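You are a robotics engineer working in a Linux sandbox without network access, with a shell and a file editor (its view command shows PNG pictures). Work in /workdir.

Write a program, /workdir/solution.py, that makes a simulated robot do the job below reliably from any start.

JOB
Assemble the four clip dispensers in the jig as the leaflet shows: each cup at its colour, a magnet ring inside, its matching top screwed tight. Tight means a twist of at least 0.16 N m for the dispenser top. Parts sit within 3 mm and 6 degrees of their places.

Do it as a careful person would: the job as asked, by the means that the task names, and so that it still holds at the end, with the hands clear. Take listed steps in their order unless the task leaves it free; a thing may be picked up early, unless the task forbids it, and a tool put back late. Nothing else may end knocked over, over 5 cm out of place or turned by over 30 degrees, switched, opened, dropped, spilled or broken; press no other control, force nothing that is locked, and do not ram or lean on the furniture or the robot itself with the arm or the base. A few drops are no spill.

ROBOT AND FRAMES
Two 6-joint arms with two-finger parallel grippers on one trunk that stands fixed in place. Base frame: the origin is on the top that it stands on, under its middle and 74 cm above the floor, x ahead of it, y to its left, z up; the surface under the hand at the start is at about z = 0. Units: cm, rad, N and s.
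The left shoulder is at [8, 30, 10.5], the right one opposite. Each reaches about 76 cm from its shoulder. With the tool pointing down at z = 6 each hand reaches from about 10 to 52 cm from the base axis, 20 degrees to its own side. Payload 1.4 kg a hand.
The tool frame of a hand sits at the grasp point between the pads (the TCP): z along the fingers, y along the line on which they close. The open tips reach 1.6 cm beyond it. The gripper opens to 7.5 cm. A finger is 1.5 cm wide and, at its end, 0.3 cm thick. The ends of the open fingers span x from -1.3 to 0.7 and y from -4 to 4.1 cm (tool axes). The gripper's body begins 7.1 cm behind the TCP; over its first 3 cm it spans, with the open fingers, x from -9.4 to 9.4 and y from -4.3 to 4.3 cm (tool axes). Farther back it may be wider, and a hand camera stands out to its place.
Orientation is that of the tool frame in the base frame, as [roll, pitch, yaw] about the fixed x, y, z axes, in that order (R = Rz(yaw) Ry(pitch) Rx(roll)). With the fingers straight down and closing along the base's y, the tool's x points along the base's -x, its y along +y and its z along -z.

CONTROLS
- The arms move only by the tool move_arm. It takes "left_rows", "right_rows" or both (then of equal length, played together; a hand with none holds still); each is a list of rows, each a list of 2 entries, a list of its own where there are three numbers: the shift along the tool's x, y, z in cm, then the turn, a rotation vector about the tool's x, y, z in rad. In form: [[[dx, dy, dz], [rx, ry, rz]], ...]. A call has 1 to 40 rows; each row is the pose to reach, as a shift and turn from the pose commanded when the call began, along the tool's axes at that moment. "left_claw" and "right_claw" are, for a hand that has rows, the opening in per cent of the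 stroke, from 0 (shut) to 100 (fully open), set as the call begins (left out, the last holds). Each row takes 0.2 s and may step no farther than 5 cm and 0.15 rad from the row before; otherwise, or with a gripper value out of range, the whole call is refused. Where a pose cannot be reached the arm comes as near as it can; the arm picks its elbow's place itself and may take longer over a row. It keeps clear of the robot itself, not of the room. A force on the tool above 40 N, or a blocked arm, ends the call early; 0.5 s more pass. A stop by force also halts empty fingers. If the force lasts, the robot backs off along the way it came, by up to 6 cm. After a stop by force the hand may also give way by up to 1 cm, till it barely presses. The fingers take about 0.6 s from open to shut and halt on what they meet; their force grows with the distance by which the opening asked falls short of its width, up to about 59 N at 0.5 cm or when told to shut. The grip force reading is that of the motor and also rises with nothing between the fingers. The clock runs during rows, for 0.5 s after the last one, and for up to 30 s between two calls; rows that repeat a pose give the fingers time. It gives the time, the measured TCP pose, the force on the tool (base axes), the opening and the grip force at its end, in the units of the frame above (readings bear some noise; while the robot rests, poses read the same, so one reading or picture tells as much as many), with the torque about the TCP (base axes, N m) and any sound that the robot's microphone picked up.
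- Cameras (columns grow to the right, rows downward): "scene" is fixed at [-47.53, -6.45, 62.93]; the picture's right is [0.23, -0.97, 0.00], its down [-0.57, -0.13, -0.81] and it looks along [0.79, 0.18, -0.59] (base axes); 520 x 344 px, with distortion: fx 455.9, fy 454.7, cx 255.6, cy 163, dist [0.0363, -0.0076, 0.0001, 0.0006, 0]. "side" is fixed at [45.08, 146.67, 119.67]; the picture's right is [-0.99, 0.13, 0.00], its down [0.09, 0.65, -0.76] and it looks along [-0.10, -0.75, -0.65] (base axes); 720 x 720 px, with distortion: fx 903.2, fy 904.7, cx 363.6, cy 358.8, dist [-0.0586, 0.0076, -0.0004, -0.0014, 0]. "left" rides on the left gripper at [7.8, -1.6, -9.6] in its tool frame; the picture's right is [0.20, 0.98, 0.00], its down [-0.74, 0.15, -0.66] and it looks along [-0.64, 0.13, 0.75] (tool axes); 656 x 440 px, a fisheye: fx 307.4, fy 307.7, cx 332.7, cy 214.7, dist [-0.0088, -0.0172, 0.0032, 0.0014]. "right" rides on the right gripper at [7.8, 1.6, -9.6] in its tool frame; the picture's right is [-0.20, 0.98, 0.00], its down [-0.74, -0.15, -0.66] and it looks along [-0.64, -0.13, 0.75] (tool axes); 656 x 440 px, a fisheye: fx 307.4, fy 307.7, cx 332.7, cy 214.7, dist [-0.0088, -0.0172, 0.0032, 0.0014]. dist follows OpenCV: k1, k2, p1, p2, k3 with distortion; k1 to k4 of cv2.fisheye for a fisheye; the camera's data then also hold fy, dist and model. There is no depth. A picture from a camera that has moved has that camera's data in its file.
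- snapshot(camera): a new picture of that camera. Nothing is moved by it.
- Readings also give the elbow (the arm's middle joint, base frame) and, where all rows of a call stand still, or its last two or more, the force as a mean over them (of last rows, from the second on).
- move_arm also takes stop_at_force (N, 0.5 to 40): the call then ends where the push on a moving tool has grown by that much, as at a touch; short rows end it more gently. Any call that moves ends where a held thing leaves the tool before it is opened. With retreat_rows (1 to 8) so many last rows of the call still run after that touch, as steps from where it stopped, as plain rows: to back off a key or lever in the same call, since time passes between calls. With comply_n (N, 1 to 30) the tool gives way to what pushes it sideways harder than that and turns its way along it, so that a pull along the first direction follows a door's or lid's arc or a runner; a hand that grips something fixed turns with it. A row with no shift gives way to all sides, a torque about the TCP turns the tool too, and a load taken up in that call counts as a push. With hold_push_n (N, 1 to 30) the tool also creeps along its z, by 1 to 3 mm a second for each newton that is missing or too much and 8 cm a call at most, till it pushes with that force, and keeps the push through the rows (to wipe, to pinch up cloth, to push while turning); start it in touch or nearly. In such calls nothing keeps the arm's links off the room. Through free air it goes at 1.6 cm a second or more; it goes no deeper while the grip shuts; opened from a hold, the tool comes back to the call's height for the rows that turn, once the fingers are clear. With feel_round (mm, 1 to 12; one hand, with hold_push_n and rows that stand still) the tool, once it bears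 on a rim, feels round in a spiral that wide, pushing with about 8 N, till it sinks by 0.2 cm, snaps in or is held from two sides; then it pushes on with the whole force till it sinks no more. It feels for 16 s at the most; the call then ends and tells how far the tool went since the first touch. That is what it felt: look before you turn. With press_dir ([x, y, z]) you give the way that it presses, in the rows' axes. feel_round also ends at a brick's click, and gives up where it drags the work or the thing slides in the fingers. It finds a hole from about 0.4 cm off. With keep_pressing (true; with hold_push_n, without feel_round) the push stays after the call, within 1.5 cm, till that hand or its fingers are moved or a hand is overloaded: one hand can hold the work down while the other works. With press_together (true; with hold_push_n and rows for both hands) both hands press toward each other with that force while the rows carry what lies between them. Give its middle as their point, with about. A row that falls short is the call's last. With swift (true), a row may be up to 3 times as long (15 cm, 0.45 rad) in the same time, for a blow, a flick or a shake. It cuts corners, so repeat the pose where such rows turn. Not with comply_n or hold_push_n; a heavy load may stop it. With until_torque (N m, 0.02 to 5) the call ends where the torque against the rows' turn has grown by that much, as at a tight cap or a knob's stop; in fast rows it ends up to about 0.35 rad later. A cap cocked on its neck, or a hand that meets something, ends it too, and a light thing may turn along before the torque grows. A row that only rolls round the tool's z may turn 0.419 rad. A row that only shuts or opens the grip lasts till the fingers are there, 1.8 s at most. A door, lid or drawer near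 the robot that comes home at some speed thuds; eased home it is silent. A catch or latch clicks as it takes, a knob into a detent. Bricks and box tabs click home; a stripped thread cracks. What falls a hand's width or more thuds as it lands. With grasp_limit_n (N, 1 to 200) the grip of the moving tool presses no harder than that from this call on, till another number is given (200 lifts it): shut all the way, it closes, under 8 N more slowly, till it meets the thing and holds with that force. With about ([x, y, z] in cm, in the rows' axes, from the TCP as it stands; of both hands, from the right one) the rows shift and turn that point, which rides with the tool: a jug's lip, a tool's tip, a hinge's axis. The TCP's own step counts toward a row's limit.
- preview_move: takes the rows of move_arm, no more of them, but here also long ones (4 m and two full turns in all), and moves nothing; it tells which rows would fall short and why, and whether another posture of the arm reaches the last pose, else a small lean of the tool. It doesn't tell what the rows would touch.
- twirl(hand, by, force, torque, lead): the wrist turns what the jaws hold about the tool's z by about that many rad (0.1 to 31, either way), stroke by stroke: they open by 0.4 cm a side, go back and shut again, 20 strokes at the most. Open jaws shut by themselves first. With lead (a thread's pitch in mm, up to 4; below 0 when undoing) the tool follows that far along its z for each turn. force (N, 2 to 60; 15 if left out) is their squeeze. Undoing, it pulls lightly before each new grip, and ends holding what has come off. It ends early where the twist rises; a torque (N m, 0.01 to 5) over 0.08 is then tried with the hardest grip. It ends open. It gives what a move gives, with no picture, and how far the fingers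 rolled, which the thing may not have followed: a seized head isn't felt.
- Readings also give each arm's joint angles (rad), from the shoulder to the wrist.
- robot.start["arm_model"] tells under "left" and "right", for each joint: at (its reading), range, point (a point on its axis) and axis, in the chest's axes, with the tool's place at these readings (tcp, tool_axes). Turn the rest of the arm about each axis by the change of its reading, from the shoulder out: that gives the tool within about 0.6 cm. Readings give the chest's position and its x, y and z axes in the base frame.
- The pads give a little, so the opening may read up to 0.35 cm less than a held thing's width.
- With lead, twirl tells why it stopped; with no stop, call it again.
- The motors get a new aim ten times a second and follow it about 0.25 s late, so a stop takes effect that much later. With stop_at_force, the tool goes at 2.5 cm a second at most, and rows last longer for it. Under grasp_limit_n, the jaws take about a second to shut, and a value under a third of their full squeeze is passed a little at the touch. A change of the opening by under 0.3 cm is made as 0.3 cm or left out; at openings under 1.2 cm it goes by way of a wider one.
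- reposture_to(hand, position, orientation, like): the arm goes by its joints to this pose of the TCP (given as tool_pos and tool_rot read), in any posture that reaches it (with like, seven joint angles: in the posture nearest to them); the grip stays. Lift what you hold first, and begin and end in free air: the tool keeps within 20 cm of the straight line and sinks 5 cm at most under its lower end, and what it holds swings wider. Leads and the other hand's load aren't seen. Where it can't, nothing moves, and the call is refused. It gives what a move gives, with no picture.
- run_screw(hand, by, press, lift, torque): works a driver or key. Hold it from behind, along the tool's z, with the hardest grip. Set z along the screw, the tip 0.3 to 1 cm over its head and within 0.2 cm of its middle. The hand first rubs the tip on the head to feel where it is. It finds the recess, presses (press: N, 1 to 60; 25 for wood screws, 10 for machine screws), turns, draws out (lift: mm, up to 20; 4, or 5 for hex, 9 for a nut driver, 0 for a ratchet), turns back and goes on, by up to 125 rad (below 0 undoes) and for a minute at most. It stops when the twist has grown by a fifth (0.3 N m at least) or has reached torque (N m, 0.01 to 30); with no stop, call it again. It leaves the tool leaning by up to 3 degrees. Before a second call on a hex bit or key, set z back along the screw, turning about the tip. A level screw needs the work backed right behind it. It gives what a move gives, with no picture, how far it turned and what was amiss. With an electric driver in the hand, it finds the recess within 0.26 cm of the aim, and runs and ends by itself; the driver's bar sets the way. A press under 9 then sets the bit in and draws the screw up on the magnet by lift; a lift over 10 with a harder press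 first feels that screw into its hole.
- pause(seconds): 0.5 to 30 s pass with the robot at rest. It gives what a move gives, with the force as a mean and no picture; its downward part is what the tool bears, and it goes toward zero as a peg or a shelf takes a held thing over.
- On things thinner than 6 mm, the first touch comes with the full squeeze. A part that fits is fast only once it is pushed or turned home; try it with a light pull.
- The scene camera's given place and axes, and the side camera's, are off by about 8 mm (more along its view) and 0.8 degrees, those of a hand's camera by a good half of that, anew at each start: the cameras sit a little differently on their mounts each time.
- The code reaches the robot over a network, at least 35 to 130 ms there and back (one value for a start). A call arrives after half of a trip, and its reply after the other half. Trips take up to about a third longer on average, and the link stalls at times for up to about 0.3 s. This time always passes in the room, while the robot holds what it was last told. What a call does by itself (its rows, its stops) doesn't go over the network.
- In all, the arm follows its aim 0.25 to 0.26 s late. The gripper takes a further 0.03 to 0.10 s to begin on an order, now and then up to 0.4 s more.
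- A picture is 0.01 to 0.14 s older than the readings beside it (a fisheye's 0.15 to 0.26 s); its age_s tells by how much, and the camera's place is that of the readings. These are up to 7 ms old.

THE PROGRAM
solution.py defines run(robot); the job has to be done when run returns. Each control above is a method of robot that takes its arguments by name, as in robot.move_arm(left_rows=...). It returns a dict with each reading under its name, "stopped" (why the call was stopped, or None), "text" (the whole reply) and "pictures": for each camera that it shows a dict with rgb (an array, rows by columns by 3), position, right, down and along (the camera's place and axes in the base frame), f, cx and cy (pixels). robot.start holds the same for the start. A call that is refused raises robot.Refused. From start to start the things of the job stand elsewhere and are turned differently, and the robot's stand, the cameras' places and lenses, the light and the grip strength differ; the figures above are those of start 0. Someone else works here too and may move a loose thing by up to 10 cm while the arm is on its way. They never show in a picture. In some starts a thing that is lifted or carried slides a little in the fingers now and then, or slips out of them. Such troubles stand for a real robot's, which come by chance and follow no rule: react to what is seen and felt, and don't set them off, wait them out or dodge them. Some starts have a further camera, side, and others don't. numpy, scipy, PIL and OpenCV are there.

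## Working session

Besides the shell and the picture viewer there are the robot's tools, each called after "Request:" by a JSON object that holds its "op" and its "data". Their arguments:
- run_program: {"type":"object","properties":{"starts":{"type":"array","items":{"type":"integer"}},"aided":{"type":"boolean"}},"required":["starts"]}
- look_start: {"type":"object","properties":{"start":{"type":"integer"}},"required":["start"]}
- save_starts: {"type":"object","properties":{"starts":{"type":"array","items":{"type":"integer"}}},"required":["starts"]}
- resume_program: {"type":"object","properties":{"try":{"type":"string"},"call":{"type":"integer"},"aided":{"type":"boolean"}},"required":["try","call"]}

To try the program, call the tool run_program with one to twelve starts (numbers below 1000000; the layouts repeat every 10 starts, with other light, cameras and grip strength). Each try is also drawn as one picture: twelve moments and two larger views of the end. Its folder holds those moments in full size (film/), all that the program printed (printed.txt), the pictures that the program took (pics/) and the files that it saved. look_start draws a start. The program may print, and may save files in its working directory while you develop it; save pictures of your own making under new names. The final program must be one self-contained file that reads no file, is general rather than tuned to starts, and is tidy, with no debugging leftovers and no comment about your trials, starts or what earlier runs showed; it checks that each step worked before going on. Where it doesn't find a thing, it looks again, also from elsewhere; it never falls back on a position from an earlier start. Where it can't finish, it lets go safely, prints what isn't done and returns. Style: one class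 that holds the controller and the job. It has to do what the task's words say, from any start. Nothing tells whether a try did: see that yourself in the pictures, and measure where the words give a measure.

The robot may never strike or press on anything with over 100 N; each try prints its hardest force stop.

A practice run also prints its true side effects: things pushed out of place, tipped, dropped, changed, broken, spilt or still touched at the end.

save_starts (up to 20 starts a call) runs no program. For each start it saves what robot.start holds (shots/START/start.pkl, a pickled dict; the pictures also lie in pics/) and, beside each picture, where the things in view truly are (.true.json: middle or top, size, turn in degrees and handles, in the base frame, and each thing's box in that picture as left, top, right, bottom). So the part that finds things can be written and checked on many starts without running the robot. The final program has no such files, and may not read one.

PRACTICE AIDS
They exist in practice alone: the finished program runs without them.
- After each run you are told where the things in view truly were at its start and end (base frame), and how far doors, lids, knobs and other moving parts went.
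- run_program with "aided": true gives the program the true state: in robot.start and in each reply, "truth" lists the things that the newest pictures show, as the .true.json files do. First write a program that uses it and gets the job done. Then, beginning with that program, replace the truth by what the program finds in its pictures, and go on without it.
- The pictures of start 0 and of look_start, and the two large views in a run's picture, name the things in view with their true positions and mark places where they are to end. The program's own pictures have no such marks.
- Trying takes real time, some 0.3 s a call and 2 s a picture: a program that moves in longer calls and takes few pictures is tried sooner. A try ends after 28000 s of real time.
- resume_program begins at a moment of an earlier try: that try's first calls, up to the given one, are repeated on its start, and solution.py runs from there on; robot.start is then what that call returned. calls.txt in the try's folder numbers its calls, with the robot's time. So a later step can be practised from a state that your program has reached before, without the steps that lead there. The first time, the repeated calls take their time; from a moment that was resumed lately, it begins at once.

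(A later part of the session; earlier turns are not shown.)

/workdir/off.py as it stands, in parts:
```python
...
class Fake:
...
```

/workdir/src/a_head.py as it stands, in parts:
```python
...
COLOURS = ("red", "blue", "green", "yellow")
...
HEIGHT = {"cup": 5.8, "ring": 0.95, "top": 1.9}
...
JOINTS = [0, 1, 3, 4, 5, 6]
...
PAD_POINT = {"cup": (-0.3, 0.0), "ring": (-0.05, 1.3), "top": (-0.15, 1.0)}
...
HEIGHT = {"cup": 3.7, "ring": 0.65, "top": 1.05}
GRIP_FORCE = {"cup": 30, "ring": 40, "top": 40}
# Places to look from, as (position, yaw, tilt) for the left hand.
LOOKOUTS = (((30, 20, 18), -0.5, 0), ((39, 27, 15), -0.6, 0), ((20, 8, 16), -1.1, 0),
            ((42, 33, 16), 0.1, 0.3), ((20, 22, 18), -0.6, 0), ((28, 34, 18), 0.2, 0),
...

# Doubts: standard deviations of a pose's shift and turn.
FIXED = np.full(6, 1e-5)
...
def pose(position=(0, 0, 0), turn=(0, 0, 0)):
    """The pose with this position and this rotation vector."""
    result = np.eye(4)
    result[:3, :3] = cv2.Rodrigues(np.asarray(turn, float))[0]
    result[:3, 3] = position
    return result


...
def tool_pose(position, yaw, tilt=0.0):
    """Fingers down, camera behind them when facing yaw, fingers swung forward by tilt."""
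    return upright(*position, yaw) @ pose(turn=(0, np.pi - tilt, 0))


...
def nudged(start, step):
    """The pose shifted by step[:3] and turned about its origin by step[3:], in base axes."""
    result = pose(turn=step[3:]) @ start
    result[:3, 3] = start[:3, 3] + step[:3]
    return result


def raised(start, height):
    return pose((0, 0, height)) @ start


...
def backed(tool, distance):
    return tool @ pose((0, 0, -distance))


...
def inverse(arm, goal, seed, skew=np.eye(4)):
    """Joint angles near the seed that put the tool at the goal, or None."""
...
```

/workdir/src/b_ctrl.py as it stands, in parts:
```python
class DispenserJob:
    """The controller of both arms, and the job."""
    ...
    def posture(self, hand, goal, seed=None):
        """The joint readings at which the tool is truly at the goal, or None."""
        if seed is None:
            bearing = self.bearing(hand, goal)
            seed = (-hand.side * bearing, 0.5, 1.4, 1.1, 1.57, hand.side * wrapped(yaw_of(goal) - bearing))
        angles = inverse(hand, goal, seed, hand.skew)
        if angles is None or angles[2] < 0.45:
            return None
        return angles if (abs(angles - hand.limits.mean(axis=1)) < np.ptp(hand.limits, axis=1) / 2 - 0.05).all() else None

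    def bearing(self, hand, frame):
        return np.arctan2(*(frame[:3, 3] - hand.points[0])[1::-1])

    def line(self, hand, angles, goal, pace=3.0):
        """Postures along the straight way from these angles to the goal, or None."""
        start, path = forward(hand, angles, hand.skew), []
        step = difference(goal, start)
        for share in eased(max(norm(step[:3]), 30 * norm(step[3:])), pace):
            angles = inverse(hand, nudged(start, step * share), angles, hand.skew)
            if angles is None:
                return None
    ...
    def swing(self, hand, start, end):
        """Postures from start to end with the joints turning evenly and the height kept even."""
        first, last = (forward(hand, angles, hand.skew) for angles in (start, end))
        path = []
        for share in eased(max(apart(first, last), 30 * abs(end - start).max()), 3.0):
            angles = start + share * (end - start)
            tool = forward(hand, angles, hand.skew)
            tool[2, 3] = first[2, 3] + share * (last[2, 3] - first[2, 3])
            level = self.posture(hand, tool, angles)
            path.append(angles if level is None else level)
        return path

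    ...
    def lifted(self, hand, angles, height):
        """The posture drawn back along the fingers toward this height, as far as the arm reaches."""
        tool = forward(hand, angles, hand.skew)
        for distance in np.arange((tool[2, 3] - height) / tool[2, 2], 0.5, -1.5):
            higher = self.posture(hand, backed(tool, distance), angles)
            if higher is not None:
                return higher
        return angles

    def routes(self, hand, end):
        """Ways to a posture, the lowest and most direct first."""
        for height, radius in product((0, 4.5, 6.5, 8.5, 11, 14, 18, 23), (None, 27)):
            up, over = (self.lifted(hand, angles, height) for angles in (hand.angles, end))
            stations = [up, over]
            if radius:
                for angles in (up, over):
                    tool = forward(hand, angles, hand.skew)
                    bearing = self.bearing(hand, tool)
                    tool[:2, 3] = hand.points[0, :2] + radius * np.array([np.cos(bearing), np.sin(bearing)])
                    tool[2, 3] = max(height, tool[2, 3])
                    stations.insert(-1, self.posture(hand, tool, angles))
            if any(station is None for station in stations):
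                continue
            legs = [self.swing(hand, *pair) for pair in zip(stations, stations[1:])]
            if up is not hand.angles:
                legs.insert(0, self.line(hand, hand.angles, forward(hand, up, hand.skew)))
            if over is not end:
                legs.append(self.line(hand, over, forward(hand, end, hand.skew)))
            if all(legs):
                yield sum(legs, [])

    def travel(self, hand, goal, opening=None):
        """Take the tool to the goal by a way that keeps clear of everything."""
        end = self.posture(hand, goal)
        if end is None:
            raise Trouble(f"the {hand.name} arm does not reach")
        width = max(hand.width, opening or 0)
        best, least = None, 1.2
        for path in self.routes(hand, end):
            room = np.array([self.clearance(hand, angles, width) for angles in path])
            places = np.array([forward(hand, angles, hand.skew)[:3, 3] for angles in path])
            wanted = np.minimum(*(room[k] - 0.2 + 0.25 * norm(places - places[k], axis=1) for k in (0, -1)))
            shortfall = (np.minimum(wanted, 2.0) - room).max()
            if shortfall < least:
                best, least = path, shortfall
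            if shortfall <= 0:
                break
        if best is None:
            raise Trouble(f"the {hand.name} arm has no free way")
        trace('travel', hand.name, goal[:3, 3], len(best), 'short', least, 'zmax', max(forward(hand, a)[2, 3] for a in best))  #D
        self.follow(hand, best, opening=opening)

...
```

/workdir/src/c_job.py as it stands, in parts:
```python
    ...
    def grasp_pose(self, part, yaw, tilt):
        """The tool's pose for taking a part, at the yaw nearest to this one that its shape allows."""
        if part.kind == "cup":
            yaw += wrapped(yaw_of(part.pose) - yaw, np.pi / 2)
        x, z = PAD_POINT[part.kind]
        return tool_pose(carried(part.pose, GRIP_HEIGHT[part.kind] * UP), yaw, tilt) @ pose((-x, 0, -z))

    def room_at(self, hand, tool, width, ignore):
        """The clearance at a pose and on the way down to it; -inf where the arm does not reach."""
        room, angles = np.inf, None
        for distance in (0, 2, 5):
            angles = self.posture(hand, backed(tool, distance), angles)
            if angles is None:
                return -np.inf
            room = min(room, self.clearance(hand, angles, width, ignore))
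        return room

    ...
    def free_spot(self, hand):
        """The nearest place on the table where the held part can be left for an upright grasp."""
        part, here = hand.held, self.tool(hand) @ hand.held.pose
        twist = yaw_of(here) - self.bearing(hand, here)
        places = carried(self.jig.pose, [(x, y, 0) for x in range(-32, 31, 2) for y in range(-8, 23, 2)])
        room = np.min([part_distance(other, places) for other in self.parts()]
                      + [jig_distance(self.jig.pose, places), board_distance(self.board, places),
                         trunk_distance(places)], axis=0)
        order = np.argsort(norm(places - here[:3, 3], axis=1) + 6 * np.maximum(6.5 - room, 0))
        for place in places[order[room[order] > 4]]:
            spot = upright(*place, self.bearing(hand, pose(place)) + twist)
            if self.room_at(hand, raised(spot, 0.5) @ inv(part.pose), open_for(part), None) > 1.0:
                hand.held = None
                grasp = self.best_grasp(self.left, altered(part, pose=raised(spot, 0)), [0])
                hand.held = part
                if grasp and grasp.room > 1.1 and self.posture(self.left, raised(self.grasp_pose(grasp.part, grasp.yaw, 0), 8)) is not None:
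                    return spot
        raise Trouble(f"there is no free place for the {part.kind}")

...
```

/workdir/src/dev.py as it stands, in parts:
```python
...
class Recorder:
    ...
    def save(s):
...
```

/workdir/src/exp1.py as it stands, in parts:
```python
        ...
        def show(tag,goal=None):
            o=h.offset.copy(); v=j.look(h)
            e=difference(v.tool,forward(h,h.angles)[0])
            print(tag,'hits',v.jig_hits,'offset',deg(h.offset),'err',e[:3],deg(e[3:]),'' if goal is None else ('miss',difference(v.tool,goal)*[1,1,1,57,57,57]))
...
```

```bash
        """Carry the held part over its seat, twisted so that the arm has room; returns that twist."""
        def cost(twist):
            tool = seat @ upright(0, 0, height, twist) @ inv(hand.held.pose)
            angles = self.posture(hand, tool)
            return np.inf if angles is None else abs(twist) + 2 * max(1.5 - self.clearance(hand, angles, hand.width), 0)

        twist = min(twists, key=cost)
        trace('OVER', deg(twist), cost(twist))  #D
        self.travel(hand, seat @ upright(0, 0, height, twist) @ inv(hand.held.pose))
        return twist

    def insert_cup(self):
        hand = self.left
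        slot = self.order.index(hand.held.tint)
        depth = POCKET_RIM - PLATE_TOP
        twist = self.bring_over(hand, self.pocket(slot), depth + 2, np.radians([0, 90, -90]))
        seat = self.pocket(slot) @ upright(0, 0, 0, twist)

        def sight():
            self.look(hand)
            return raised(seat, depth - 0.1) @ inv(hand.held.pose)

        goal = self.line_up(hand, sight, 0.6, 0.07)
        self.sink(hand, goal[2, 3] - depth - 0.2)
        self.look(hand)
        trace(' inserted', difference(self.tool(hand) @ hand.held.pose, seat) * DEG)  #D
        if (self.tool(hand) @ hand.held.pose)[2, 3] > PLATE_TOP + 0.5:
            raise Trouble("the cup rests on the pocket's rim")
        cup = self.let_go(hand)
        cup.pose, cup.doubt = seat, np.array([0.1, 0.1, 0.02, 0.002, 0.002, 0.03])
        self.placed["cup", slot] = cup
        self.look(hand)
        trace(' placed', cup.seen, difference(cup.pose, seat) * DEG)  #D
EOF
cat >> src/a_head.py <<'EOF'
EOF
python3 - <<'EOF'
s=open('/workdir/src/a_head.py').read()
s=s.replace('''def jig_outline''','''def open_for(part):
    return 2 * RADIUS[part.kind] + 1.8


def jig_outline''')
open('/workdir/src/a_head.py','w').write(s)
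EOF
cat > src/dev.py <<'EOF'

import pickle, time, traceback
np.set_printoptions(suppress=True, linewidth=250, precision=2)
deg=np.degrees; DEG=np.array([1,1,1,57.3,57.3,57.3]); REC=[None]; TR=[]
def trace(*a):
    r=REC[0]; line=' '.join([str(r.n if r else '')]+[f'{x:.2f}' if isinstance(x,(float,np.floating)) else str(x) for x in a])
    TR.append(line)
    if r is None: print(line)
class Recorder:
    def __init__(s, robot):
        s._r=robot; s.start=robot.start; s.Refused=robot.Refused; s.log=[('start',{},dict(robot.start))]; s.n=0; s.truth=robot.start.get('truth'); REC[0]=s; s.states={}; TR.clear()
    def __getattr__(s, name):
        def call(**kw):
            r=getattr(s._r,name)(**kw); s.n+=1; d=dict(r)
            if d.get('pictures'): d['pictures']={k:{**p,'rgb':cv2.imencode('.jpg',p['rgb'],[cv2.IMWRITE_JPEG_QUALITY,95,cv2.IMWRITE_JPEG_SAMPLING_FACTOR,cv2.IMWRITE_JPEG_SAMPLING_FACTOR_444])[1]} for k,p in d['pictures'].items()}
            s.log.append((name,kw,d))
            if name=='snapshot': s.truth=r.get('truth')
            return r
        return call
    def mark(s,job):
        s.states[s.n]=pickle.dumps({k:v for k,v in vars(job).items() if k!='robot'}); trace('MARK')
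    def save(s):
        pickle.dump(s.log,open('log.pkl','wb')); pickle.dump(s.states,open('states.pkl','wb')); open('trace.txt','w').write('\n'.join(TR)+'\n')
def restored(rec,run,n):
    j=DispenserJob.__new__(DispenserJob); vars(j).update(pickle.loads(pickle.load(open(f'/workdir/runs/{run}/states.pkl','rb'))[n])); j.robot=rec; rec.n=n
    rec.log[0]=pickle.load(open(f'/workdir/runs/{run}/log.pkl','rb'))[0]; rec.start=rec.log[0][2]
    return j
EOF
cat > src/exp3.py <<'EOF'
def run(robot):
    rec=Recorder(robot); j=DispenserJob(rec)
    try:
        j.survey(); rec.mark(j)
        for k in range(4):
            j.fetch([p for p in j.loose if p.kind=='cup']); rec.mark(j)
            j.insert_cup(); rec.mark(j)
    except Exception:
        trace(traceback.format_exc()); print(traceback.format_exc()[-300:])
    finally:
        rec.save()
EOF
cat > off.py <<'EOF'
import pickle, sys, time, glob, numpy as np, cv2
exec(''.join(open('/workdir/src/'+f).read() for f in ('a_head.py','b_ctrl.py','c_job.py','dev.py')))
from geo import save
class Fake:
    def __init__(s,start): s.start=start
def rgb_of(p): return p['rgb'] if p['rgb'].ndim==3 else cv2.imdecode(p['rgb'],1)
def views_of(log,name,n0=0):
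    V=[]; last=log[0][2]
    for i,(n,kw,r) in enumerate(log):
        if n=='snapshot':
            if kw['camera']==name: V.append(Record(picture={**r['pictures'][name],'rgb':rgb_of(r['pictures'][name])},angles=np.array(last[name+'_joint angles'])[JOINTS],width=last[name+'_gripper_width'],n=i+n0,truth=r.get('truth')))
        elif 't' in r and name+'_joint angles' in r: last=r
    return V
def folder(run): return sorted(glob.glob(f'/workdir/runs/{run}*'))[0]
def load(run): return pickle.load(open(folder(run)+'/log.pkl','rb'))
def state(run,n):
    j=DispenserJob.__new__(DispenserJob); vars(j).update(pickle.loads(pickle.load(open(folder(run)+'/states.pkl','rb'))[n])); return j
TRUEJIG=upright(36.77,9.89,0,np.radians(45))
EOF
cat > mk <<'EOF'
#!/bin/bash
cd /workdir/src; cat a_head.py b_ctrl.py c_job.py dev.py $1.py > ../solution.py; python3 -m py_compile ../solution.py
EOF
chmod +x mk; ./mk exp3
cat > t17.py <<'EOF'
from off import *
import json
for s in range(10):
    st=pickle.load(open(f'shots/{s}/start.pkl','rb')); j=DispenserJob(Fake(st)); j.jig=Record(pose=TRUEJIG)
    T={}
    for f in glob.glob(f'shots/{s}/pics/*.true.json'):
        for t in json.load(open(f))['things']: T[(t['name'],tuple(t['centre']))]=t
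    for t in T.values():
        k={'dispenser cup':'cup','magnet ring':'ring','dispenser top':'top'}.get(t['name'])
        if k: j.loose.append(new_part(k,'red',upright(*t['centre'][:2],0,np.radians(t['yaw']))))
        if t['name']=='leaflet' and t['centre'][1]<20: j.board=upright(*t['centre'][:2],0,np.radians(t['yaw']))@pose((0,-9.65,0))
    j.right.angles=j.posture(j.right,tool_pose((18,-40,16),-0.6))
    out=[]; t0=time.time()
    for kind in ('cup','ring','top'):
        n=0
        while [p for p in j.loose if p.kind==kind]:
            try: g=j.plan_pick([p for p in j.loose if p.kind==kind])
            except Trouble as e: out.append('FAIL'+str([p.pose[:2,3] for p in j.loose if p.kind==kind])); j.loose=[p for p in j.loose if p.kind!=kind]; break
            out.append(f'{kind[0]}{g.hand.name[0]} t{deg(g.tilt):.0f} w{deg(g.yaw-j.bearing(g.hand,g.part.pose)):.0f} r{g.room:.1f}|'); j.forget(g.part)
            if kind=='cup': j.placed['cup',n]=new_part('cup','red',j.pocket(n)); n+=1
    print(s,''.join(out),round(time.time()-t0,1))
EOF
python3 t17.py
```

```text
Traceback (most recent call last):
  File "/workdir/t17.py", line 17, in <module>
    try: g=j.plan_pick([p for p in j.loose if p.kind==kind])
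           ~~~~~~~~~~~^^^^^^^^^^^^^^^^^^^^^^^^^^^^^^^^^^^^^^
  File "<string>", line 1025, in plan_pick
  File "<string>", line 1016, in best_grasp
  File "<string>", line 993, in grasp_pose
NameError: name 'GRIP_HEIGHT' is not defined
```

```bash
cd /workdir; python3 - <<'EOF'
s=open('/workdir/src/a_head.py').read()
s=s.replace('''GRIP_PARTS = [*product(["cup"], COLOURS), ("ring", "black"), *product(["top"], COLOURS)]
HEIGHT''','GRIP_HEIGHT')
open('/workdir/src/a_head.py','w').write(s)
EOF
wc -l src/*; python3 t17.py
```

```text
  550 src/a_head.py
  391 src/b_ctrl.py
  217 src/c_job.py
   27 src/dev.py
   29 src/exp1.py
   17 src/exp2.py
   11 src/exp3.py
 1242 totalTraceback (most recent call last):
  File "/workdir/t17.py", line 17, in <module>
    try: g=j.plan_pick([p for p in j.loose if p.kind==kind])
           ~~~~~~~~~~~^^^^^^^^^^^^^^^^^^^^^^^^^^^^^^^^^^^^^^
  File "<string>", line 1024, in plan_pick
  File "<string>", line 1015, in best_grasp
  File "<string>", line 1001, in room_at
  File "<string>", line 695, in clearance
  File "<string>", line 681, in hull
  File "<string>", line 521, in chain
TypeError: unsupported operand type(s) for -: 'NoneType' and 'float'
```

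```bash
cd /workdir; cat > t18.py <<'EOF'
from off import *
st=pickle.load(open(f'shots/0/start.pkl','rb')); j=DispenserJob(Fake(st)); h=j.left
for tilt in (0,0.2,0.5,0.8):
  print('tilt',tilt)
  for z in (24,20,16,12,8,4,2):
    print(f'{z:3}',''.join('#' if j.posture(h,tool_pose((6+r,30,z),0,tilt)) is not None else '.' for r in range(0,76,1)))
print('    '+''.join(f'{r:<10}' for r in range(0,76,10)))
EOF
python3 t18.py
```

```text
tilt 0
 24 ............................................................................
 20 ............................................................................
 16 .................############...............................................
 12 ........##############################......................................
  8 ...########################################.................................
  4 ##############################################..............................
  2 ###############################################.............................
tilt 0.2
 24 ............................................................................
 20 ...................################.........................................
 16 ...........###############################..................................
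 12 .......########################################.............................
  8 ....#############################################...........................
  4 ..#################################################.........................
  2 .###################################################........................
tilt 0.5
 24 ...............###############################..............................
 20 ..........########################################..........................
 16 .......##############################################.......................
 12 .....##################################################.....................
  8 ....#####################################################...................
  4 .....######################################################.................
  2 ......#####################################################.................
tilt 0.8
 24 ........################################################....................
 20 ......#####################################################.................
 16 .....########################################################...............
 12 .......########################################################.............
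  8 ...........######################################################...........
  4 .............#####################################################..........
  2 ..............#####################################################.........
    0         10        20        30        40        50        60        70        
```

```bash
cd /workdir; python3 - <<'EOF'
s=open('/workdir/src/b_ctrl.py').read()
s=s.replace('''        if angles is None or angles[2] < 0.45:
            return None
        return angles if (abs(angles - hand.limits.mean(axis=1)) < np.ptp(hand.limits, axis=1) / 2 - 0.05).all() else None
''','''        if angles is None or angles[2] < 0.45:
            return None
        return angles if min(*(angles - hand.limits[:, 0]), *(hand.limits[:, 1] - angles)) > 0.025 else None

    def leaning(self, hand, goal, seed=None):
        """As posture, but with the fingers swung outward as far as the wrist's range asks."""
        bearing = self.bearing(hand, goal)
        for lean in np.arange(0, 0.5, 0.06):
            turn = lean * np.array([0, 0, 0, np.sin(bearing), -np.cos(bearing), 0])
            angles = self.posture(hand, nudged(goal, turn), seed)
            if angles is not None:
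                return angles
        return None
''')
s=s.replace("higher = self.posture(hand, backed(tool, distance), angles)","higher = self.leaning(hand, backed(tool, distance), angles)")
s=s.replace("level = self.posture(hand, tool, angles)","level = self.leaning(hand, tool, angles)")
s=s.replace("stations.insert(-1, self.posture(hand, tool, angles))","stations.insert(-1, self.leaning(hand, tool, angles))")
s=s.replace('''        end = self.posture(hand, goal)
        if end is None:''','''        end = self.leaning(hand, goal)
        if end is None:''')
open('/workdir/src/b_ctrl.py','w').write(s)
s=open('/workdir/src/c_job.py').read()
s=s.replace('''            angles = self.posture(hand, backed(tool, distance), angles)
''','''            angles = (self.leaning if distance > 2 else self.posture)(hand, backed(tool, distance), angles)
''')
s=s.replace(" and self.posture(self.left, raised(self.grasp_pose(grasp.part, grasp.yaw, 0), 8)) is not None"," and self.posture(self.left, raised(self.grasp_pose(grasp.part, grasp.yaw, 0), 4)) is not None")
open('/workdir/src/c_job.py','w').write(s)
s=open('/workdir/src/a_head.py').read()
a=s.index('LOOKOUTS ='); b=s.index('# Doubts')
s=s[:a]+'''LOOKOUTS = (((31, 19, 17), -0.5, 0.12), ((40, 26, 14), -0.6, 0.12), ((21, 7, 15), -1.1, 0.1),
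            ((42, 33, 16), 0.1, 0.3), ((20, 22, 16), -0.6, 0.1), ((28, 34, 16), 0.2, 0.1),
            ((54, 32, 14), 0, 0.5), ((13, 12, 14), -1.4, 0))

'''+s[b:]
open('/workdir/src/a_head.py','w').write(s)
EOF
sed -i 's/j.posture(j.right,tool_pose((18,-40,16),-0.6))/j.leaning(j.right,tool_pose((18,-40,16),-0.6))/' t17.py; python3 t17.py
```

```text
0 cl t0 w-99 r3.1|cl t7 w28 r2.4|cl t15 w18 r3.0|cl t45 w71 r2.5|rl t0 w0 r1.4|rl t0 w0 r1.2|rl t0 w0 r1.2|rl t0 w-30 r1.4|tl t0 w0 r1.5|tl t0 w0 r1.5|tl t0 w0 r1.4|tl t22 w-15 r1.2| 2.9
1 cl t0 w-38 r3.1|cl t0 w58 r2.9|cl t15 w-41 r2.3|cl t38 w19 r2.9|rl t0 w0 r1.4|rl t0 w0 r1.4|rl t0 w0 r1.4|rl t0 w30 r1.2|tl t0 w0 r1.5|tl t0 w-15 r1.2|tl t0 w-15 r1.5|tr t0 w0 r1.5| 1.3
2 cl t0 w37 r3.2|cl t0 w120 r2.5|cl t15 w-45 r3.0|cl t45 w-56 r2.5|rl t0 w0 r1.4|rl t0 w0 r1.4|rl t0 w0 r1.4|rl t0 w-15 r1.4|tl t0 w0 r1.3|tl t0 w0 r1.5|tl t0 w-30 r1.5|tr t0 w0 r1.5| 1.5
3 cl t0 w-26 r3.2|cl t0 w116 r3.1|cl t22 w18 r2.9|cl t53 w-25 r0.9|rl t0 w0 r1.4|rl t0 w15 r1.4|rl t0 w0 r1.4|rl t0 w30 r1.4|tl t0 w0 r1.5|tl t0 w90 r1.2|tr t0 w75 r1.5|tr t-15 w-15 r1.2| 2.8
4 cl t0 w-32 r1.9|cl t0 w-42 r3.1|cl t7 w-37 r2.1|cl t22 w39 r2.9|rl t0 w0 r1.4|rl t0 w0 r1.4|rl t0 w0 r1.4|rl t0 w0 r1.4|tl t0 w-45 r1.3|tl t0 w-90 r1.5|tr t0 w-30 r1.2|tr t-15 w-15 r1.4| 2.1
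5 cl t0 w43 r1.2|cl t0 w119 r1.5|cl t15 w-8 r3.0|cl t30 w-38 r2.9|rl t0 w0 r1.4|rl t0 w0 r1.4|rl t0 w0 r1.4|rl t0 w0 r1.1|tl t0 w0 r1.5|tl t0 w0 r1.5|tl t0 w-45 r1.5|tr t0 w60 r1.3| 1.5
6 cl t0 w-36 r3.2|cl t0 w102 r3.1|cl t22 w-7 r2.9|cl t45 w-44 r2.5|rl t0 w0 r1.4|rl t0 w0 r1.4|rl t0 w-15 r1.4|rl t0 w-15 r1.4|tl t0 w0 r1.5|tl t0 w0 r1.5|tl t0 w90 r1.4|tr t0 w-30 r1.5| 1.7
7 cl t0 w10 r2.1|cl t0 w-19 r3.1|cl t0 w109 r2.0|cl t38 w-13 r2.9|rl t0 w0 r1.4|rl t0 w0 r1.4|rl t0 w15 r1.2|rl t0 w-30 r1.4|tl t0 w0 r1.5|tl t0 w-15 r1.5|tl t0 w-105 r1.4|tl t0 w-105 r1.2| 0.9
8 cl t0 w17 r3.1|cl t0 w-24 r3.0|cl t15 w17 r2.2|cl t38 w14 r2.9|rl t0 w0 r1.4|rl t0 w0 r1.4|rl t0 w-15 r1.4|rl t0 w-45 r1.3|tl t0 w30 r1.5|tl t0 w45 r1.5|tl t0 w90 r1.0|tr t-7 w-30 r1.1| 2.0
9 cl t0 w-18 r3.1|cl t0 w33 r3.1|cl t15 w-23 r1.5|cl t30 w24 r2.9|rl t0 w0 r1.4|rl t0 w0 r1.4|rl t0 w0 r1.4|rl t0 w-30 r0.9|tl t0 w0 r1.5|tl t0 w15 r1.5|tl t0 w-30 r1.5|tr t0 w-30 r1.3| 1.6
```

```bash
cd /workdir; ./mk exp3
```

```text
(no output)
```

Request:
{"op": "run_program", "data": {"starts": [1], "aided": true}}

```text
start 1: the program ran to its end; ended at 73 s after 42 calls; force stops 0; side effects: none; picture: runs/007_start1/film.png
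truly, at the start (base frame, cm): dispenser cup middle [45.2, 40.4, 2.9], turned -113.0 degrees; magnet ring middle [25.8, 29.9, 0.5], turned -57.0 degrees; dispenser cup middle [54.6, 15.8, 2.9], turned -147.0 degrees; magnet ring middle [31.5, 21.4, 0.5], turned -76.0 degrees; dispenser cup middle [64.3, 37.3, 2.9], turned -154.0 degrees; magnet ring middle [28.5, 16.1, 0.5], turned -60.0 degrees; dispenser cup middle [51.7, 28.4, 2.9], turned -124.0 degrees; magnet ring middle [19.4, 3.0, 0.5], turned -23.0 degrees; dispenser top middle [25.3, -17.3, 1.0], turned -12.0 degrees; dispenser top middle [12.4, 0.4, 1.0], turned -32.0 degrees; dispenser top middle [18.8, -5.9, 1.0], turned -69.0 degrees; dispenser top middle [8.1, -9.8, 1.0], turned -39.0 degrees; postal box lid flap middle [55.8, 58.6, 0.2], turned to 0.0 degrees (shut 90.0, open 0.0); leaflet middle [58.0, -4.2, 13.3], turned -139.0 degrees; postal box left lid wing middle [69.4, 56.9, 0.2], turned to 0.0 degrees (shut 90.0, open 0.0); postal box lid middle [61.9, 64.7, 0.2], turned to 0.0 degrees (shut 90.0, open 0.0)
truly, at the end (base frame, cm): dispenser cup middle [46.3, 19.4, 3.8], turned -135.0 degrees; magnet ring middle [25.8, 29.9, 0.5], turned -57.0 degrees; dispenser cup middle [54.6, 15.8, 2.9], turned -147.0 degrees; magnet ring middle [31.5, 21.4, 0.5], turned -76.0 degrees; dispenser cup middle [64.3, 37.3, 2.9], turned -154.0 degrees; magnet ring middle [28.5, 16.1, 0.5], turned -60.0 degrees; dispenser cup middle [51.7, 28.4, 2.9], turned -124.0 degrees; magnet ring middle [19.4, 3.0, 0.5], turned -23.0 degrees; dispenser top middle [25.3, -17.3, 1.0], turned -12.0 degrees; dispenser top middle [12.4, 0.4, 1.0], turned -32.0 degrees; dispenser top middle [18.8, -5.9, 1.0], turned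 -69.0 degrees; dispenser top middle [8.1, -9.8, 1.0], turned -39.0 degrees; postal box lid flap middle [55.8, 58.6, 0.2], turned to 0.0 degrees (shut 90.0, open 0.0); leaflet middle [58.0, -4.2, 13.3], turned -139.0 degrees; postal box left lid wing middle [69.4, 56.9, 0.2], turned to 0.0 degrees (shut 90.0, open 0.0); postal box lid middle [61.9, 64.7, 0.2], turned to 0.0 degrees (shut 90.0, open 0.0)
truly, parts that move: postal box lid flap turns from 90 (shut) to 0 (open) degrees: 0 at the start, 0 to 0 on the way, 0 at the end; postal box left lid wing turns from 90 (shut) to 0 (open) degrees: 0 at the start, 0 to 0 on the way, 0 at the end; postal box lid turns from 90 (shut) to 0 (open) degrees: 0 at the start, 0 to 0 on the way, 0 at the end; postal box right lid wing turns from 90 (shut) to 0 (open) degrees: 0 at the start, 0 to 0 on the way, 0 at the end
 goal = self.line_up(hand, sight, 0.8, 0.3 if part.kind == "cup" else 0.17)
  File "solution.py", line 986, in line_up
    goal = sight()
  File "solution.py", line 1057, in sight
    raise Trouble(f"the {part.kind} is not between the fingers")
<run_path>.Trouble: the cup is not between the fingers
```

```bash
cd /workdir; cut -c1-200 runs/007_start1/trace.txt | head -90
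```

```text
1 travel left [31. 19. 17.] 9 short -9.60 zmax 17.00
3 travel left [40. 26. 14.] 8 short -11.38 zmax 16.98
5 mount [  8.41  -1.64 -10.17]
5 travel left [21.  7. 15.] 15 short -9.15 zmax 14.78
7 travel left [42. 33. 16.] 18 short -9.96 zmax 15.70
9 jig [37.44 10.47] 45.62 [270, 250, 272, 88] board [52.73  4.38] -140.34 40.20
9   new cup red [45.48 41.1 ] 68.33 70 0.70 []
9   new cup blue [55.18 16.5 ] 35.21 84 0.84 []
9   new cup yellow [52.11 29.17] 56.63 73 0.73 []
9   new ring black [32.01 21.94] -0.00 52 0.96 []
9   new ring black [29.08 16.6 ] -0.00 48 0.89 [array([32.01, 21.94])]
9   new ring black [20.15  3.43] 0.00 40 0.83 [array([32.01, 21.94]), array([29.08, 16.6 ])]
9   new top green [19.59 -5.57] 0.00 60 0.97 []
9   new cup green [64.7  38.17] 27.23 64 0.64 []
9   new top red [ 26.21 -16.91] 0.00 37 1.00 []
9   new top blue [13.19  0.73] 0.00 60 0.97 []
9   new top yellow [ 8.96 -9.53] 0.00 62 1.00 []
9 MARK
9 PICK left cup red [45.31 41.03] yaw -20.60 tilt 0.00 room 3.16
9 travel left [45.03 41.13  8.71] 12 short -0.10 zmax 15.53
11   look 131 [('cr', (66, 0.66)), ('cy', (19, 0.66))] [ 0.24  0.3  -0.16 -0.47  0.4  -0.02]
13   look 99 [('cr', (61, 0.61))] [ 0.03  0.17 -0.06 -0.16  0.5  -0.01]
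13  line_up 0 miss [ 0.07 -0.21 -0.01  0.09 -0.43 -0.56] h 0.35 rest tilt 0.98 [ 0.    0.42  0.    0.   -0.9  -0.56]
15   look 99 [('cr', (62, 0.62))] [ 0.1   0.03  0.06  0.   -0.12 -0.11]
15  at grasp [ 0.01 -0.21 -0.34  0.04 -0.03 -0.67]
16  closed 4.35 29.90
18   load 52 0.62 [ 0.01  0.07 -0.01 -0.07  0.06  0.14]
18   look 108 [('cy', (16, 0.59))] [-0.16 -0.03  0.13  0.37 -0.35  0.28]
18 MARK
18 OVER 0.00 0.00
18 travel left [46.56 20.34  8.03] 40 short -0.06 zmax 7.88
21   load 51 0.61 [ 0.    0.01  0.02 -0.04  0.22 -0.19]
21   look 195 [('cy', (73, 0.73)), ('cb', (20, 0.65))] [-0.33 -0.32 -0.29 -0.02  0.04 -0.38]
21  line_up 0 miss [ 0.49  0.35 -0.03 -0.7  -2.58  0.28] h 1.78 rest tilt 2.45 [ 0.    2.63  0.   -0.88  1.74  0.32]
23   load 52 0.62 [ 0.03 -0.02 -0.04  0.13 -0.1   0.1 ]
23   look 187 [('cy', (67, 0.67)), ('cb', (22, 0.58))] [-0.05  0.05 -0.05  0.14  0.27 -0.04]
23  line_up 1 miss [ 0.08  0.08 -0.01  0.16 -0.29  0.08] h 0.45 rest tilt 0.18 [ 0.    0.67  0.   -0.13  0.38  0.08]
25   load 50 0.60 [-0.01 -0.01  0.01  0.1   0.01  0.05]
25   look 184 [('cy', (69, 0.69))] [-0.02 -0.04  0.07 -0.23 -0.04  0.01]
25  line_up 2 miss [-0.03  0.1   0.01  0.3  -0.06  0.13] h 0.42 rest tilt 0.12 [0.   0.65 0.   0.12 0.32 0.13]
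27   load 49 0.58 [ 0.01 -0.06 -0.03  0.54 -0.11  0.09]
27   look 184 [('cy', (67, 0.67)), ('cb', (28, 0.65))] [ 0.07 -0.   -0.01  0.04 -0.15 -0.03]
27  line_up 3 miss [ 0.02 -0.03 -0.    0.24 -0.43  0.03] h 0.48 rest tilt 0.50 [ 0.    0.68  0.   -0.08 -0.08  0.04]
29   load 44 0.52 [-0.59 -0.11  0.19  1.14 -3.79  0.32]
29   look 175 [('cy', (66, 0.66))] [-0.01  0.08 -0.    0.12  0.06  0.12]
29  inserted [ 0.21 -0.44 -0.   -3.43 -0.59 -0.28]
32   look 189 [('cy', (72, 0.72)), ('cb', (59, 0.6)), ('cr', (55, 0.55))] [ 0.12 -0.02 -0.07 -0.1  -0.24  0.01]
32  placed True [ 0.01  0.01  0.02 -0.07 -0.03  1.18]
32 MARK
32 PICK left cup yellow [52.1  29.18] yaw -34.04 tilt 7.50 room 1.37
32 travel left [51.31 29.71  8.6 ] 18 short -0.20 zmax 11.18
34   look 117 [('cg', (72, 0.72)), ('cy', (62, 0.62)), ('cb', (25, 0.83))] [-0.05  0.21  0.37  0.46  0.26 -0.19]
36   look 81 [('cb', (15, 0.83)), ('cg', (52, 0.6)), ('cy', (53, 0.53))] [-0.    0.24 -0.06  0.05  0.26  0.27]
36  line_up 0 miss [-0.07 -0.27  0.01 -0.05  1.32 -0.14] h -0.24 rest tilt 1.45 [ 0.   -0.36  0.    0.16 -0.94 -0.04]
38   look 81 [('cg', (59, 0.66)), ('cy', (53, 0.53))] [ 0.02 -0.03  0.04  0.01 -0.08  0.03]
38  line_up 1 miss [-0.17 -0.04  0.03 -0.02  1.66  0.07] h -0.38 rest tilt 1.30 [ 0.   -0.49  0.    0.39 -0.17  0.09]
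40   look 78 [('cg', (55, 0.64)), ('cy', (51, 0.51))] [-0.   -0.   -0.01  0.03  0.1   0.02]
40  line_up 2 miss [-0.1  -0.04  0.02 -0.05  1.65  0.03] h -0.61 rest tilt 1.43 [ 0.   -0.8   0.    0.24 -0.16  0.05]
42   look 78 [('cg', (50, 0.6))] [-0.01 -0.02 -0.02 -0.06 -0.02 -0.05]
42 Traceback (most recent call last):
  File "solution.py", line 1201, in run
    j.fetch([p for p in j.loose if p.kind=='cup']); rec.mark(j)
    ~~~~~~~^^^^^^^^^^^^^^^^^^^^^^^^^^^^^^^^^^^^^^^
  File "solution.py", line 1125, in fetch
    self.pick(grasp)
    ~~~~~~~~~^^^^^^^
  File "solution.py", line 1061, in pick
    goal = self.line_up(hand, sight, 0.8, 0.3 if part.kind == "cup" else 0.17)
  File "solution.py", line 986, in line_up
    goal = sight()
  File "solution.py", line 1057, in sight
    raise Trouble(f"the {part.kind} is not between the fingers")
<run_path>.Trouble: the cup is not between the fingers
```

```bash
cd /workdir; cat > show.py <<'EOF'
# usage: show.py run out cols scale n1 n2 ... [crop x0 y0 x1 y1]
from off import *
a=sys.argv; run=a[1]; cols=int(a[2]); sc=float(a[3]); rest=a[4:]; box=(0,0,656,440)
if 'crop' in rest: k=rest.index('crop'); box=tuple(map(int,rest[k+1:])); rest=rest[:k]
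log=load(run); n0=int(open(folder(run)+'/trace.txt').readline().split()[0]); n0=n0 if n0>2 else 0
ims=[]
for n in map(int,rest):
    p=list(log[n-n0][2]['pictures'].values())[0]; im=rgb_of(p)[box[1]:box[3],box[0]:box[2]]
    im=cv2.resize(im,None,fx=sc,fy=sc,interpolation=cv2.INTER_CUBIC if sc>1 else cv2.INTER_AREA); cv2.putText(im,str(n),(4,16),0,0.55,(255,255,255),1); ims.append(im)
while len(ims)%cols: ims.append(ims[0]*0)
save('v/a.png',np.vstack([np.hstack(ims[i:i+cols]) for i in range(0,len(ims),cols)]))
EOF
python3 show.py 007 3 1.6 13 18 27 29 32 42 crop 190 60 470 340
cat > t19.py <<'EOF'
from off import *
run=sys.argv[1]; log=load(run); j=DispenserJob(Fake(log[0][2])); h=j.left; cmd=None; last=log[0][2]
for n,(name,kw,r) in enumerate(log):
    if name=='reposture_to' and kw['hand']=='left':
        cmd=pose(kw['position']); cmd[:3,:3]=Rotation.from_euler('xyz',kw['orientation']).as_matrix()
    if name=='move_arm' and 'left_rows' in kw:
        q0=np.array(last['left_joint angles'])[JOINTS]; q=np.array(r['left_joint angles'])[JOINTS]
        A=[inverse(h,cmd@pose(*row),q) for row in kw['left_rows']]; cmd=cmd@pose(*kw['left_rows'][-1])
        if len(A)>2: print(n,len(A),round(r['t']-last['t'],1),deg(q).round(),'moved',deg(q-q0).round(1),'lead',deg(A[-2]-q).round(1),'miss',deg(A[-1]-q).round(1))
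    if 'left_joint angles' in r: last=r
EOF
python3 t19.py 007 | sed 's/  */ /g'
```

```text
2 12 3.0 [24. 4. 89. 80. 90. -4.] moved [ 23.6 -20.5 13.5 -0.2 0.4 -5. ] lead [ 0.4 -1.2 0.9 0.5 0.6 -0.9] miss [-0. 0. 0.2 -0.1 -0.1 -0.3]
4 11 2.9 [ 8. 19. 78. 76. 87. -26.] moved [-15.9 14.3 -10.3 -3.4 -2.7 -21.5] lead [-0.2 1. -1.2 -0.5 -0.6 -0.6] miss [ 0.2 0.2 -0.2 0.2 0.1 -0. ]
6 18 4.7 [59. 6. 92. 78. 92. -4.] moved [ 50.6 -12.5 13.9 1.5 5.3 21.6] lead [ 0.5 -0.9 0.5 0.6 0.7 0.7] miss [ 0.1 0.3 -0.2 -0. 0. 0.1]
8 21 5.0 [-3. 15. 79. 70. 93. 2.] moved [-62.3 9.1 -13. -7.5 1.2 6.2] lead [-0.4 1.1 -1.4 -0.5 0.6 0.7] miss [-0. 0.2 -0.4 0.2 -0.1 0.1]
10 15 7.6 [-11. 43. 55. 85. 92. -34.] moved [ -7.6 27.7 -24.5 14.2 -1.1 -36. ] lead [-0.4 1. -0.8 0.6 -0.7 -0.7] miss [-0. 0.1 0.2 -0. -0. -0.1]
12 9 3.4 [-11. 41. 68. 72. 93. -34.] moved [ 0.3 -1.4 12.8 -12.2 0.4 -0.4] lead [ 0.5 -1.8 0.8 -0.7 0.6 -0.7] miss [ 0.1 -0.6 0.1 -0. -0.1 -0.1]
14 8 2.4 [-11. 42. 68. 73. 93. -34.] moved [0. 0.1 0. 0.1 0. 0. ] lead [-0. 1.3 0. -0.1 0. 0. ] miss [-0. 0.4 0. -0.1 0. -0. ]
17 7 2.0 [-11. 42. 66. 75. 93. -34.] moved [-0.1 0. -2.1 2.8 0. 0. ] lead [ 0.1 -1.5 -1.8 1. 0. 0. ] miss [ 0.1 -0.3 -0.8 0.4 0. -0. ]
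19 40 8.9 [ 18. 45. 52. 84. 92. -29.] moved [ 29. 3.9 -13.3 8.8 -0.7 5.6] lead [-0.3 0.7 -0.7 0.8 -0.4 -0.5] miss [-0.4 1. -1.3 1. -0.4 -0.5]
20 3 1.4 [ 18. 45. 52. 84. 92. -29.] moved [ 0. -0.1 0.1 0.2 0.1 0. ] lead [-0.4 1.1 -1.4 0.9 -0.5 -0.5] miss [-0. 0.3 -0.4 0.3 0.2 0.1]
22 8 2.4 [ 18. 45. 56. 81. 92. -29.] moved [-0.5 -0.3 3.4 -3.9 0. -0.1] lead [-0.5 -1.5 0.9 -0.8 0.8 -0.8] miss [-0.1 -0.3 0.2 -0.1 0.1 -0.2]
24 5 1.8 [ 18. 45. 56. 80. 92. -29.] moved [ 0. 0.1 0. -0.3 0.2 0. ] lead [-0.1 -0.4 0.2 -0.5 0.9 -0.2] miss [-0.1 -0.4 0.2 -0.5 0.9 -0.2]
26 5 1.8 [ 18. 45. 56. 81. 93. -28.] moved [0. 0. 0. 0.3 0.4 0.2] lead [-0.1 -0.4 0.2 0.4 0.8 0.5] miss [-0.1 -0.4 0.2 0.4 0.8 0.5]
28 13 3.4 [ 18. 47. 56. 80. 93. -28.] moved [ 0.1 1.8 0.3 -0.5 -0.1 0. ] lead [-0.1 1.8 -0.3 0.5 0.1 -0. ] miss [-0.1 0.9 -0.3 0.5 0.1 -0. ]
31 9 1.6 [ 18. 47. 49. 87. 93. -28.] moved [ 0. 0.5 -7.4 7.1 0. 0. ] lead [ 0. 2.6 -8. 5.6 -0. 0. ] miss [ 0. 1.8 -7. 5. -0. 0. ]
33 21 6.1 [ 4. 48. 47. 81. 89. -33.] moved [-14.3 0.8 -2.1 -6.4 -3.9 -4.2] lead [ 0.3 3. -7.6 5.3 -0.7 0.6] miss [-0.1 2.2 -6.6 4.7 -0. -0. ]
35 9 3.3 [ 4. 48. 56. 70. 88. -32.] moved [ 0.3 0. 9.8 -11.1 -0.3 0.7] lead [ 0.4 1.4 -2.5 2.2 -0.8 0.9] miss [ 0. 0.6 -3.2 2.9 -0.1 0.3]
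37 8 2.4 [ 4. 48. 57. 69. 88. -32.] moved [ 0.2 0. 0.4 -0.5 0. 0.1] lead [ 0.5 1.1 -4.3 3.7 -0.8 0.6] miss [ 0.1 0.3 -3.3 3.1 -0.1 0. ]
39 8 2.4 [ 4. 48. 57. 69. 88. -32.] moved [ 0. 0. 0.5 -0.3 0. 0. ] lead [ 0. 1.1 -4.7 3.9 -0.8 0.7] miss [ 0. 0.3 -3.7 3.3 -0.1 0.1]
41 8 2.4 [ 4. 48. 58. 69. 88. -32.] moved [0. 0. 0.2 0. 0. 0. ] lead [-0. 1. -4.7 3.8 -0.9 0. ] miss [-0. 0.1 -3.7 3.2 -0.2 0. ]
```

View /workdir/v/a.png

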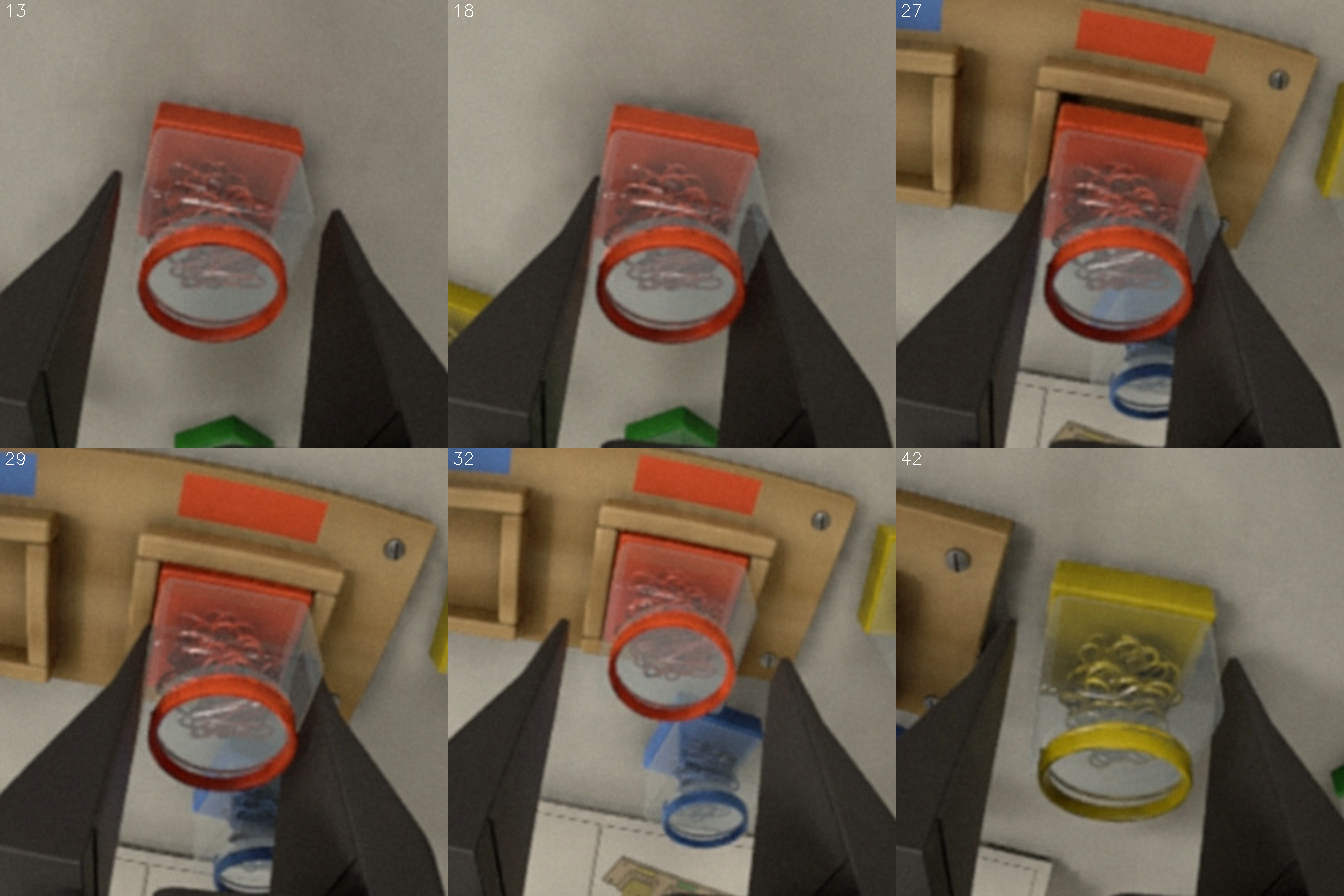

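```bash
cd /workdir; python3 - <<'EOF'
from off import *
log=load('007')
for n in (31,16): print(log[n][2]['text'][:900]); print({k:v for k,v in log[n][2].items() if k not in('text','truth') and 'right' not in k and 'chest' not in k})
print([(n,round(r['t'],1)) for n,(a,b,r) in enumerate(log) if 't' in r][:16])
EOF
cat runs/007_start1/calls.txt | head -14 | tr '\n' ';'
```

```text
t: 56.0
left_tool_pos: [46.14, 20.04, 8.02]
left_tool_rot: [3.127, -0.072, 2.33]
left_wrist_force: [-3.0, 0.7, -0.6]
left_ft_torque: [-0.01, -0.02, 0.0]
left_gripper_width: 6.33
left_gripper_force: 0.2
left_joint angles: [0.312, 0.829, 0.0, 0.85, 1.52, 1.616, -0.497]
left_elbow: [26.4, 23.41, 28.3]
left hand out of reach, approached as far as the arm can: row 5 (row 5: joint 4 at its end (1 is at the shoulder); short by 0.9 cm and 0.0 rad)
right_tool_pos: [30.52, -29.44, 12.73]
right_tool_rot: [3.128, -0.005, 3.14]
right_wrist_force: [0.2, 0.8, -0.9]
right_ft_torque: [0.02, 0.0, -0.01]
right_gripper_width: 7.5
right_gripper_force: 0.0
right_joint angles: [0.012, 0.068, 0.0, 1.747, 1.332, 1.557, 0.014]
right_elbow: [9.8, -30.01, 36.8]
left joints allow a turn about the tool's z of: [1.571, -0.175]
chest position: [0.0, 0.01, 10.49]
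chest axes: [[1.0, 0.0, 0.0], [0.0, 1.0, 0.0], [0.0, 0.0,
{'stopped': None, 't': 56.0, 'left_tool_pos': [46.14, 20.04, 8.02], 'left_tool_rot': [3.127, -0.072, 2.33], 'left_wrist_force': [-3.0, 0.7, -0.6], 'left_ft_torque': [-0.01, -0.02, 0.0], 'left_gripper_width': 6.33, 'left_gripper_force': 0.2, 'left_joint angles': [0.312, 0.829, 0.0, 0.85, 1.52, 1.616, -0.497], 'left_elbow': [26.4, 23.41, 28.3], 'left hand out of reach, approached as far as the arm can': 'row 5 (row 5: joint 4 at its end (1 is at the shoulder); short by 0.9 cm and 0.0 rad)', "left joints allow a turn about the tool's z of": [1.571, -0.175], 'pictures': {}}
t: 31.5
left_tool_pos: [44.9, 40.67, 4.05]
left_tool_rot: [3.122, -0.054, 2.732]
left_wrist_force: [0.1, 0.8, 1.3]
left_mean force: [-0.1, 0.05, 0.45]
left_ft_torque: [-0.03, 0.07, 0.0]
left_gripper_width: 4.35
left_gripper_force: 29.9
left_joint angles: [-0.187, 0.726, 0.0, 1.182, 1.267, 1.618, -0.597]
left_elbow: [25.19, 33.59, 30.3]
right_tool_pos: [30.52, -29.44, 12.73]
right_tool_rot: [3.128, -0.005, 3.14]
right_wrist_force: [0.0, 1.0, 0.0]
right_mean force: [0.22, 0.29, 0.08]
right_ft_torque: [0.01, 0.02, 0.0]
right_gripper_width: 7.5
right_gripper_force: 0.0
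right_joint angles: [0.012, 0.068, 0.0, 1.747, 1.332, 1.557, 0.014]
right_elbow: [9.8, -30.01, 36.8]
left joints allow a turn about the tool's z of: [1.396, -2.793]
chest position: [0.0, 0.01, 10.49]
chest axes: [[1.0, 0.0, 0.0], [0.0, 1.0, 0.0], [0.0, 0.0, 1.0]]
{'stopped': None, 't': 31.5, 'left_tool_pos': [44.9, 40.67, 4.05], 'left_tool_rot': [3.122, -0.054, 2.732], 'left_wrist_force': [0.1, 0.8, 1.3], 'left_mean force': [-0.1, 0.05, 0.45], 'left_ft_torque': [-0.03, 0.07, 0.0], 'left_gripper_width': 4.35, 'left_gripper_force': 29.9, 'left_joint angles': [-0.187, 0.726, 0.0, 1.182, 1.267, 1.618, -0.597], 'left_elbow': [25.19, 33.59, 30.3], "left joints allow a turn about the tool's z of": [1.396, -2.793], 'pictures': {}}
[(0, 0.0), (1, 0.8), (2, 3.8), (4, 6.7), (6, 11.4), (8, 16.4), (10, 24.0), (12, 27.4), (14, 29.8), (16, 31.5), (17, 33.5), (19, 42.4), (20, 43.8), (22, 46.2), (24, 48.0), (26, 49.8)]
1 0.8 s reposture_to;2 3.8 s move_arm;3 3.9 s snapshot;4 6.7 s move_arm;5 6.8 s snapshot;6 11.4 s move_arm;7 11.5 s snapshot;8 16.4 s move_arm;9 16.4 s snapshot;10 24.0 s move_arm;11 24.1 s snapshot;12 27.4 s move_arm;13 27.5 s snapshot;14 29.8 s move_arm;
```

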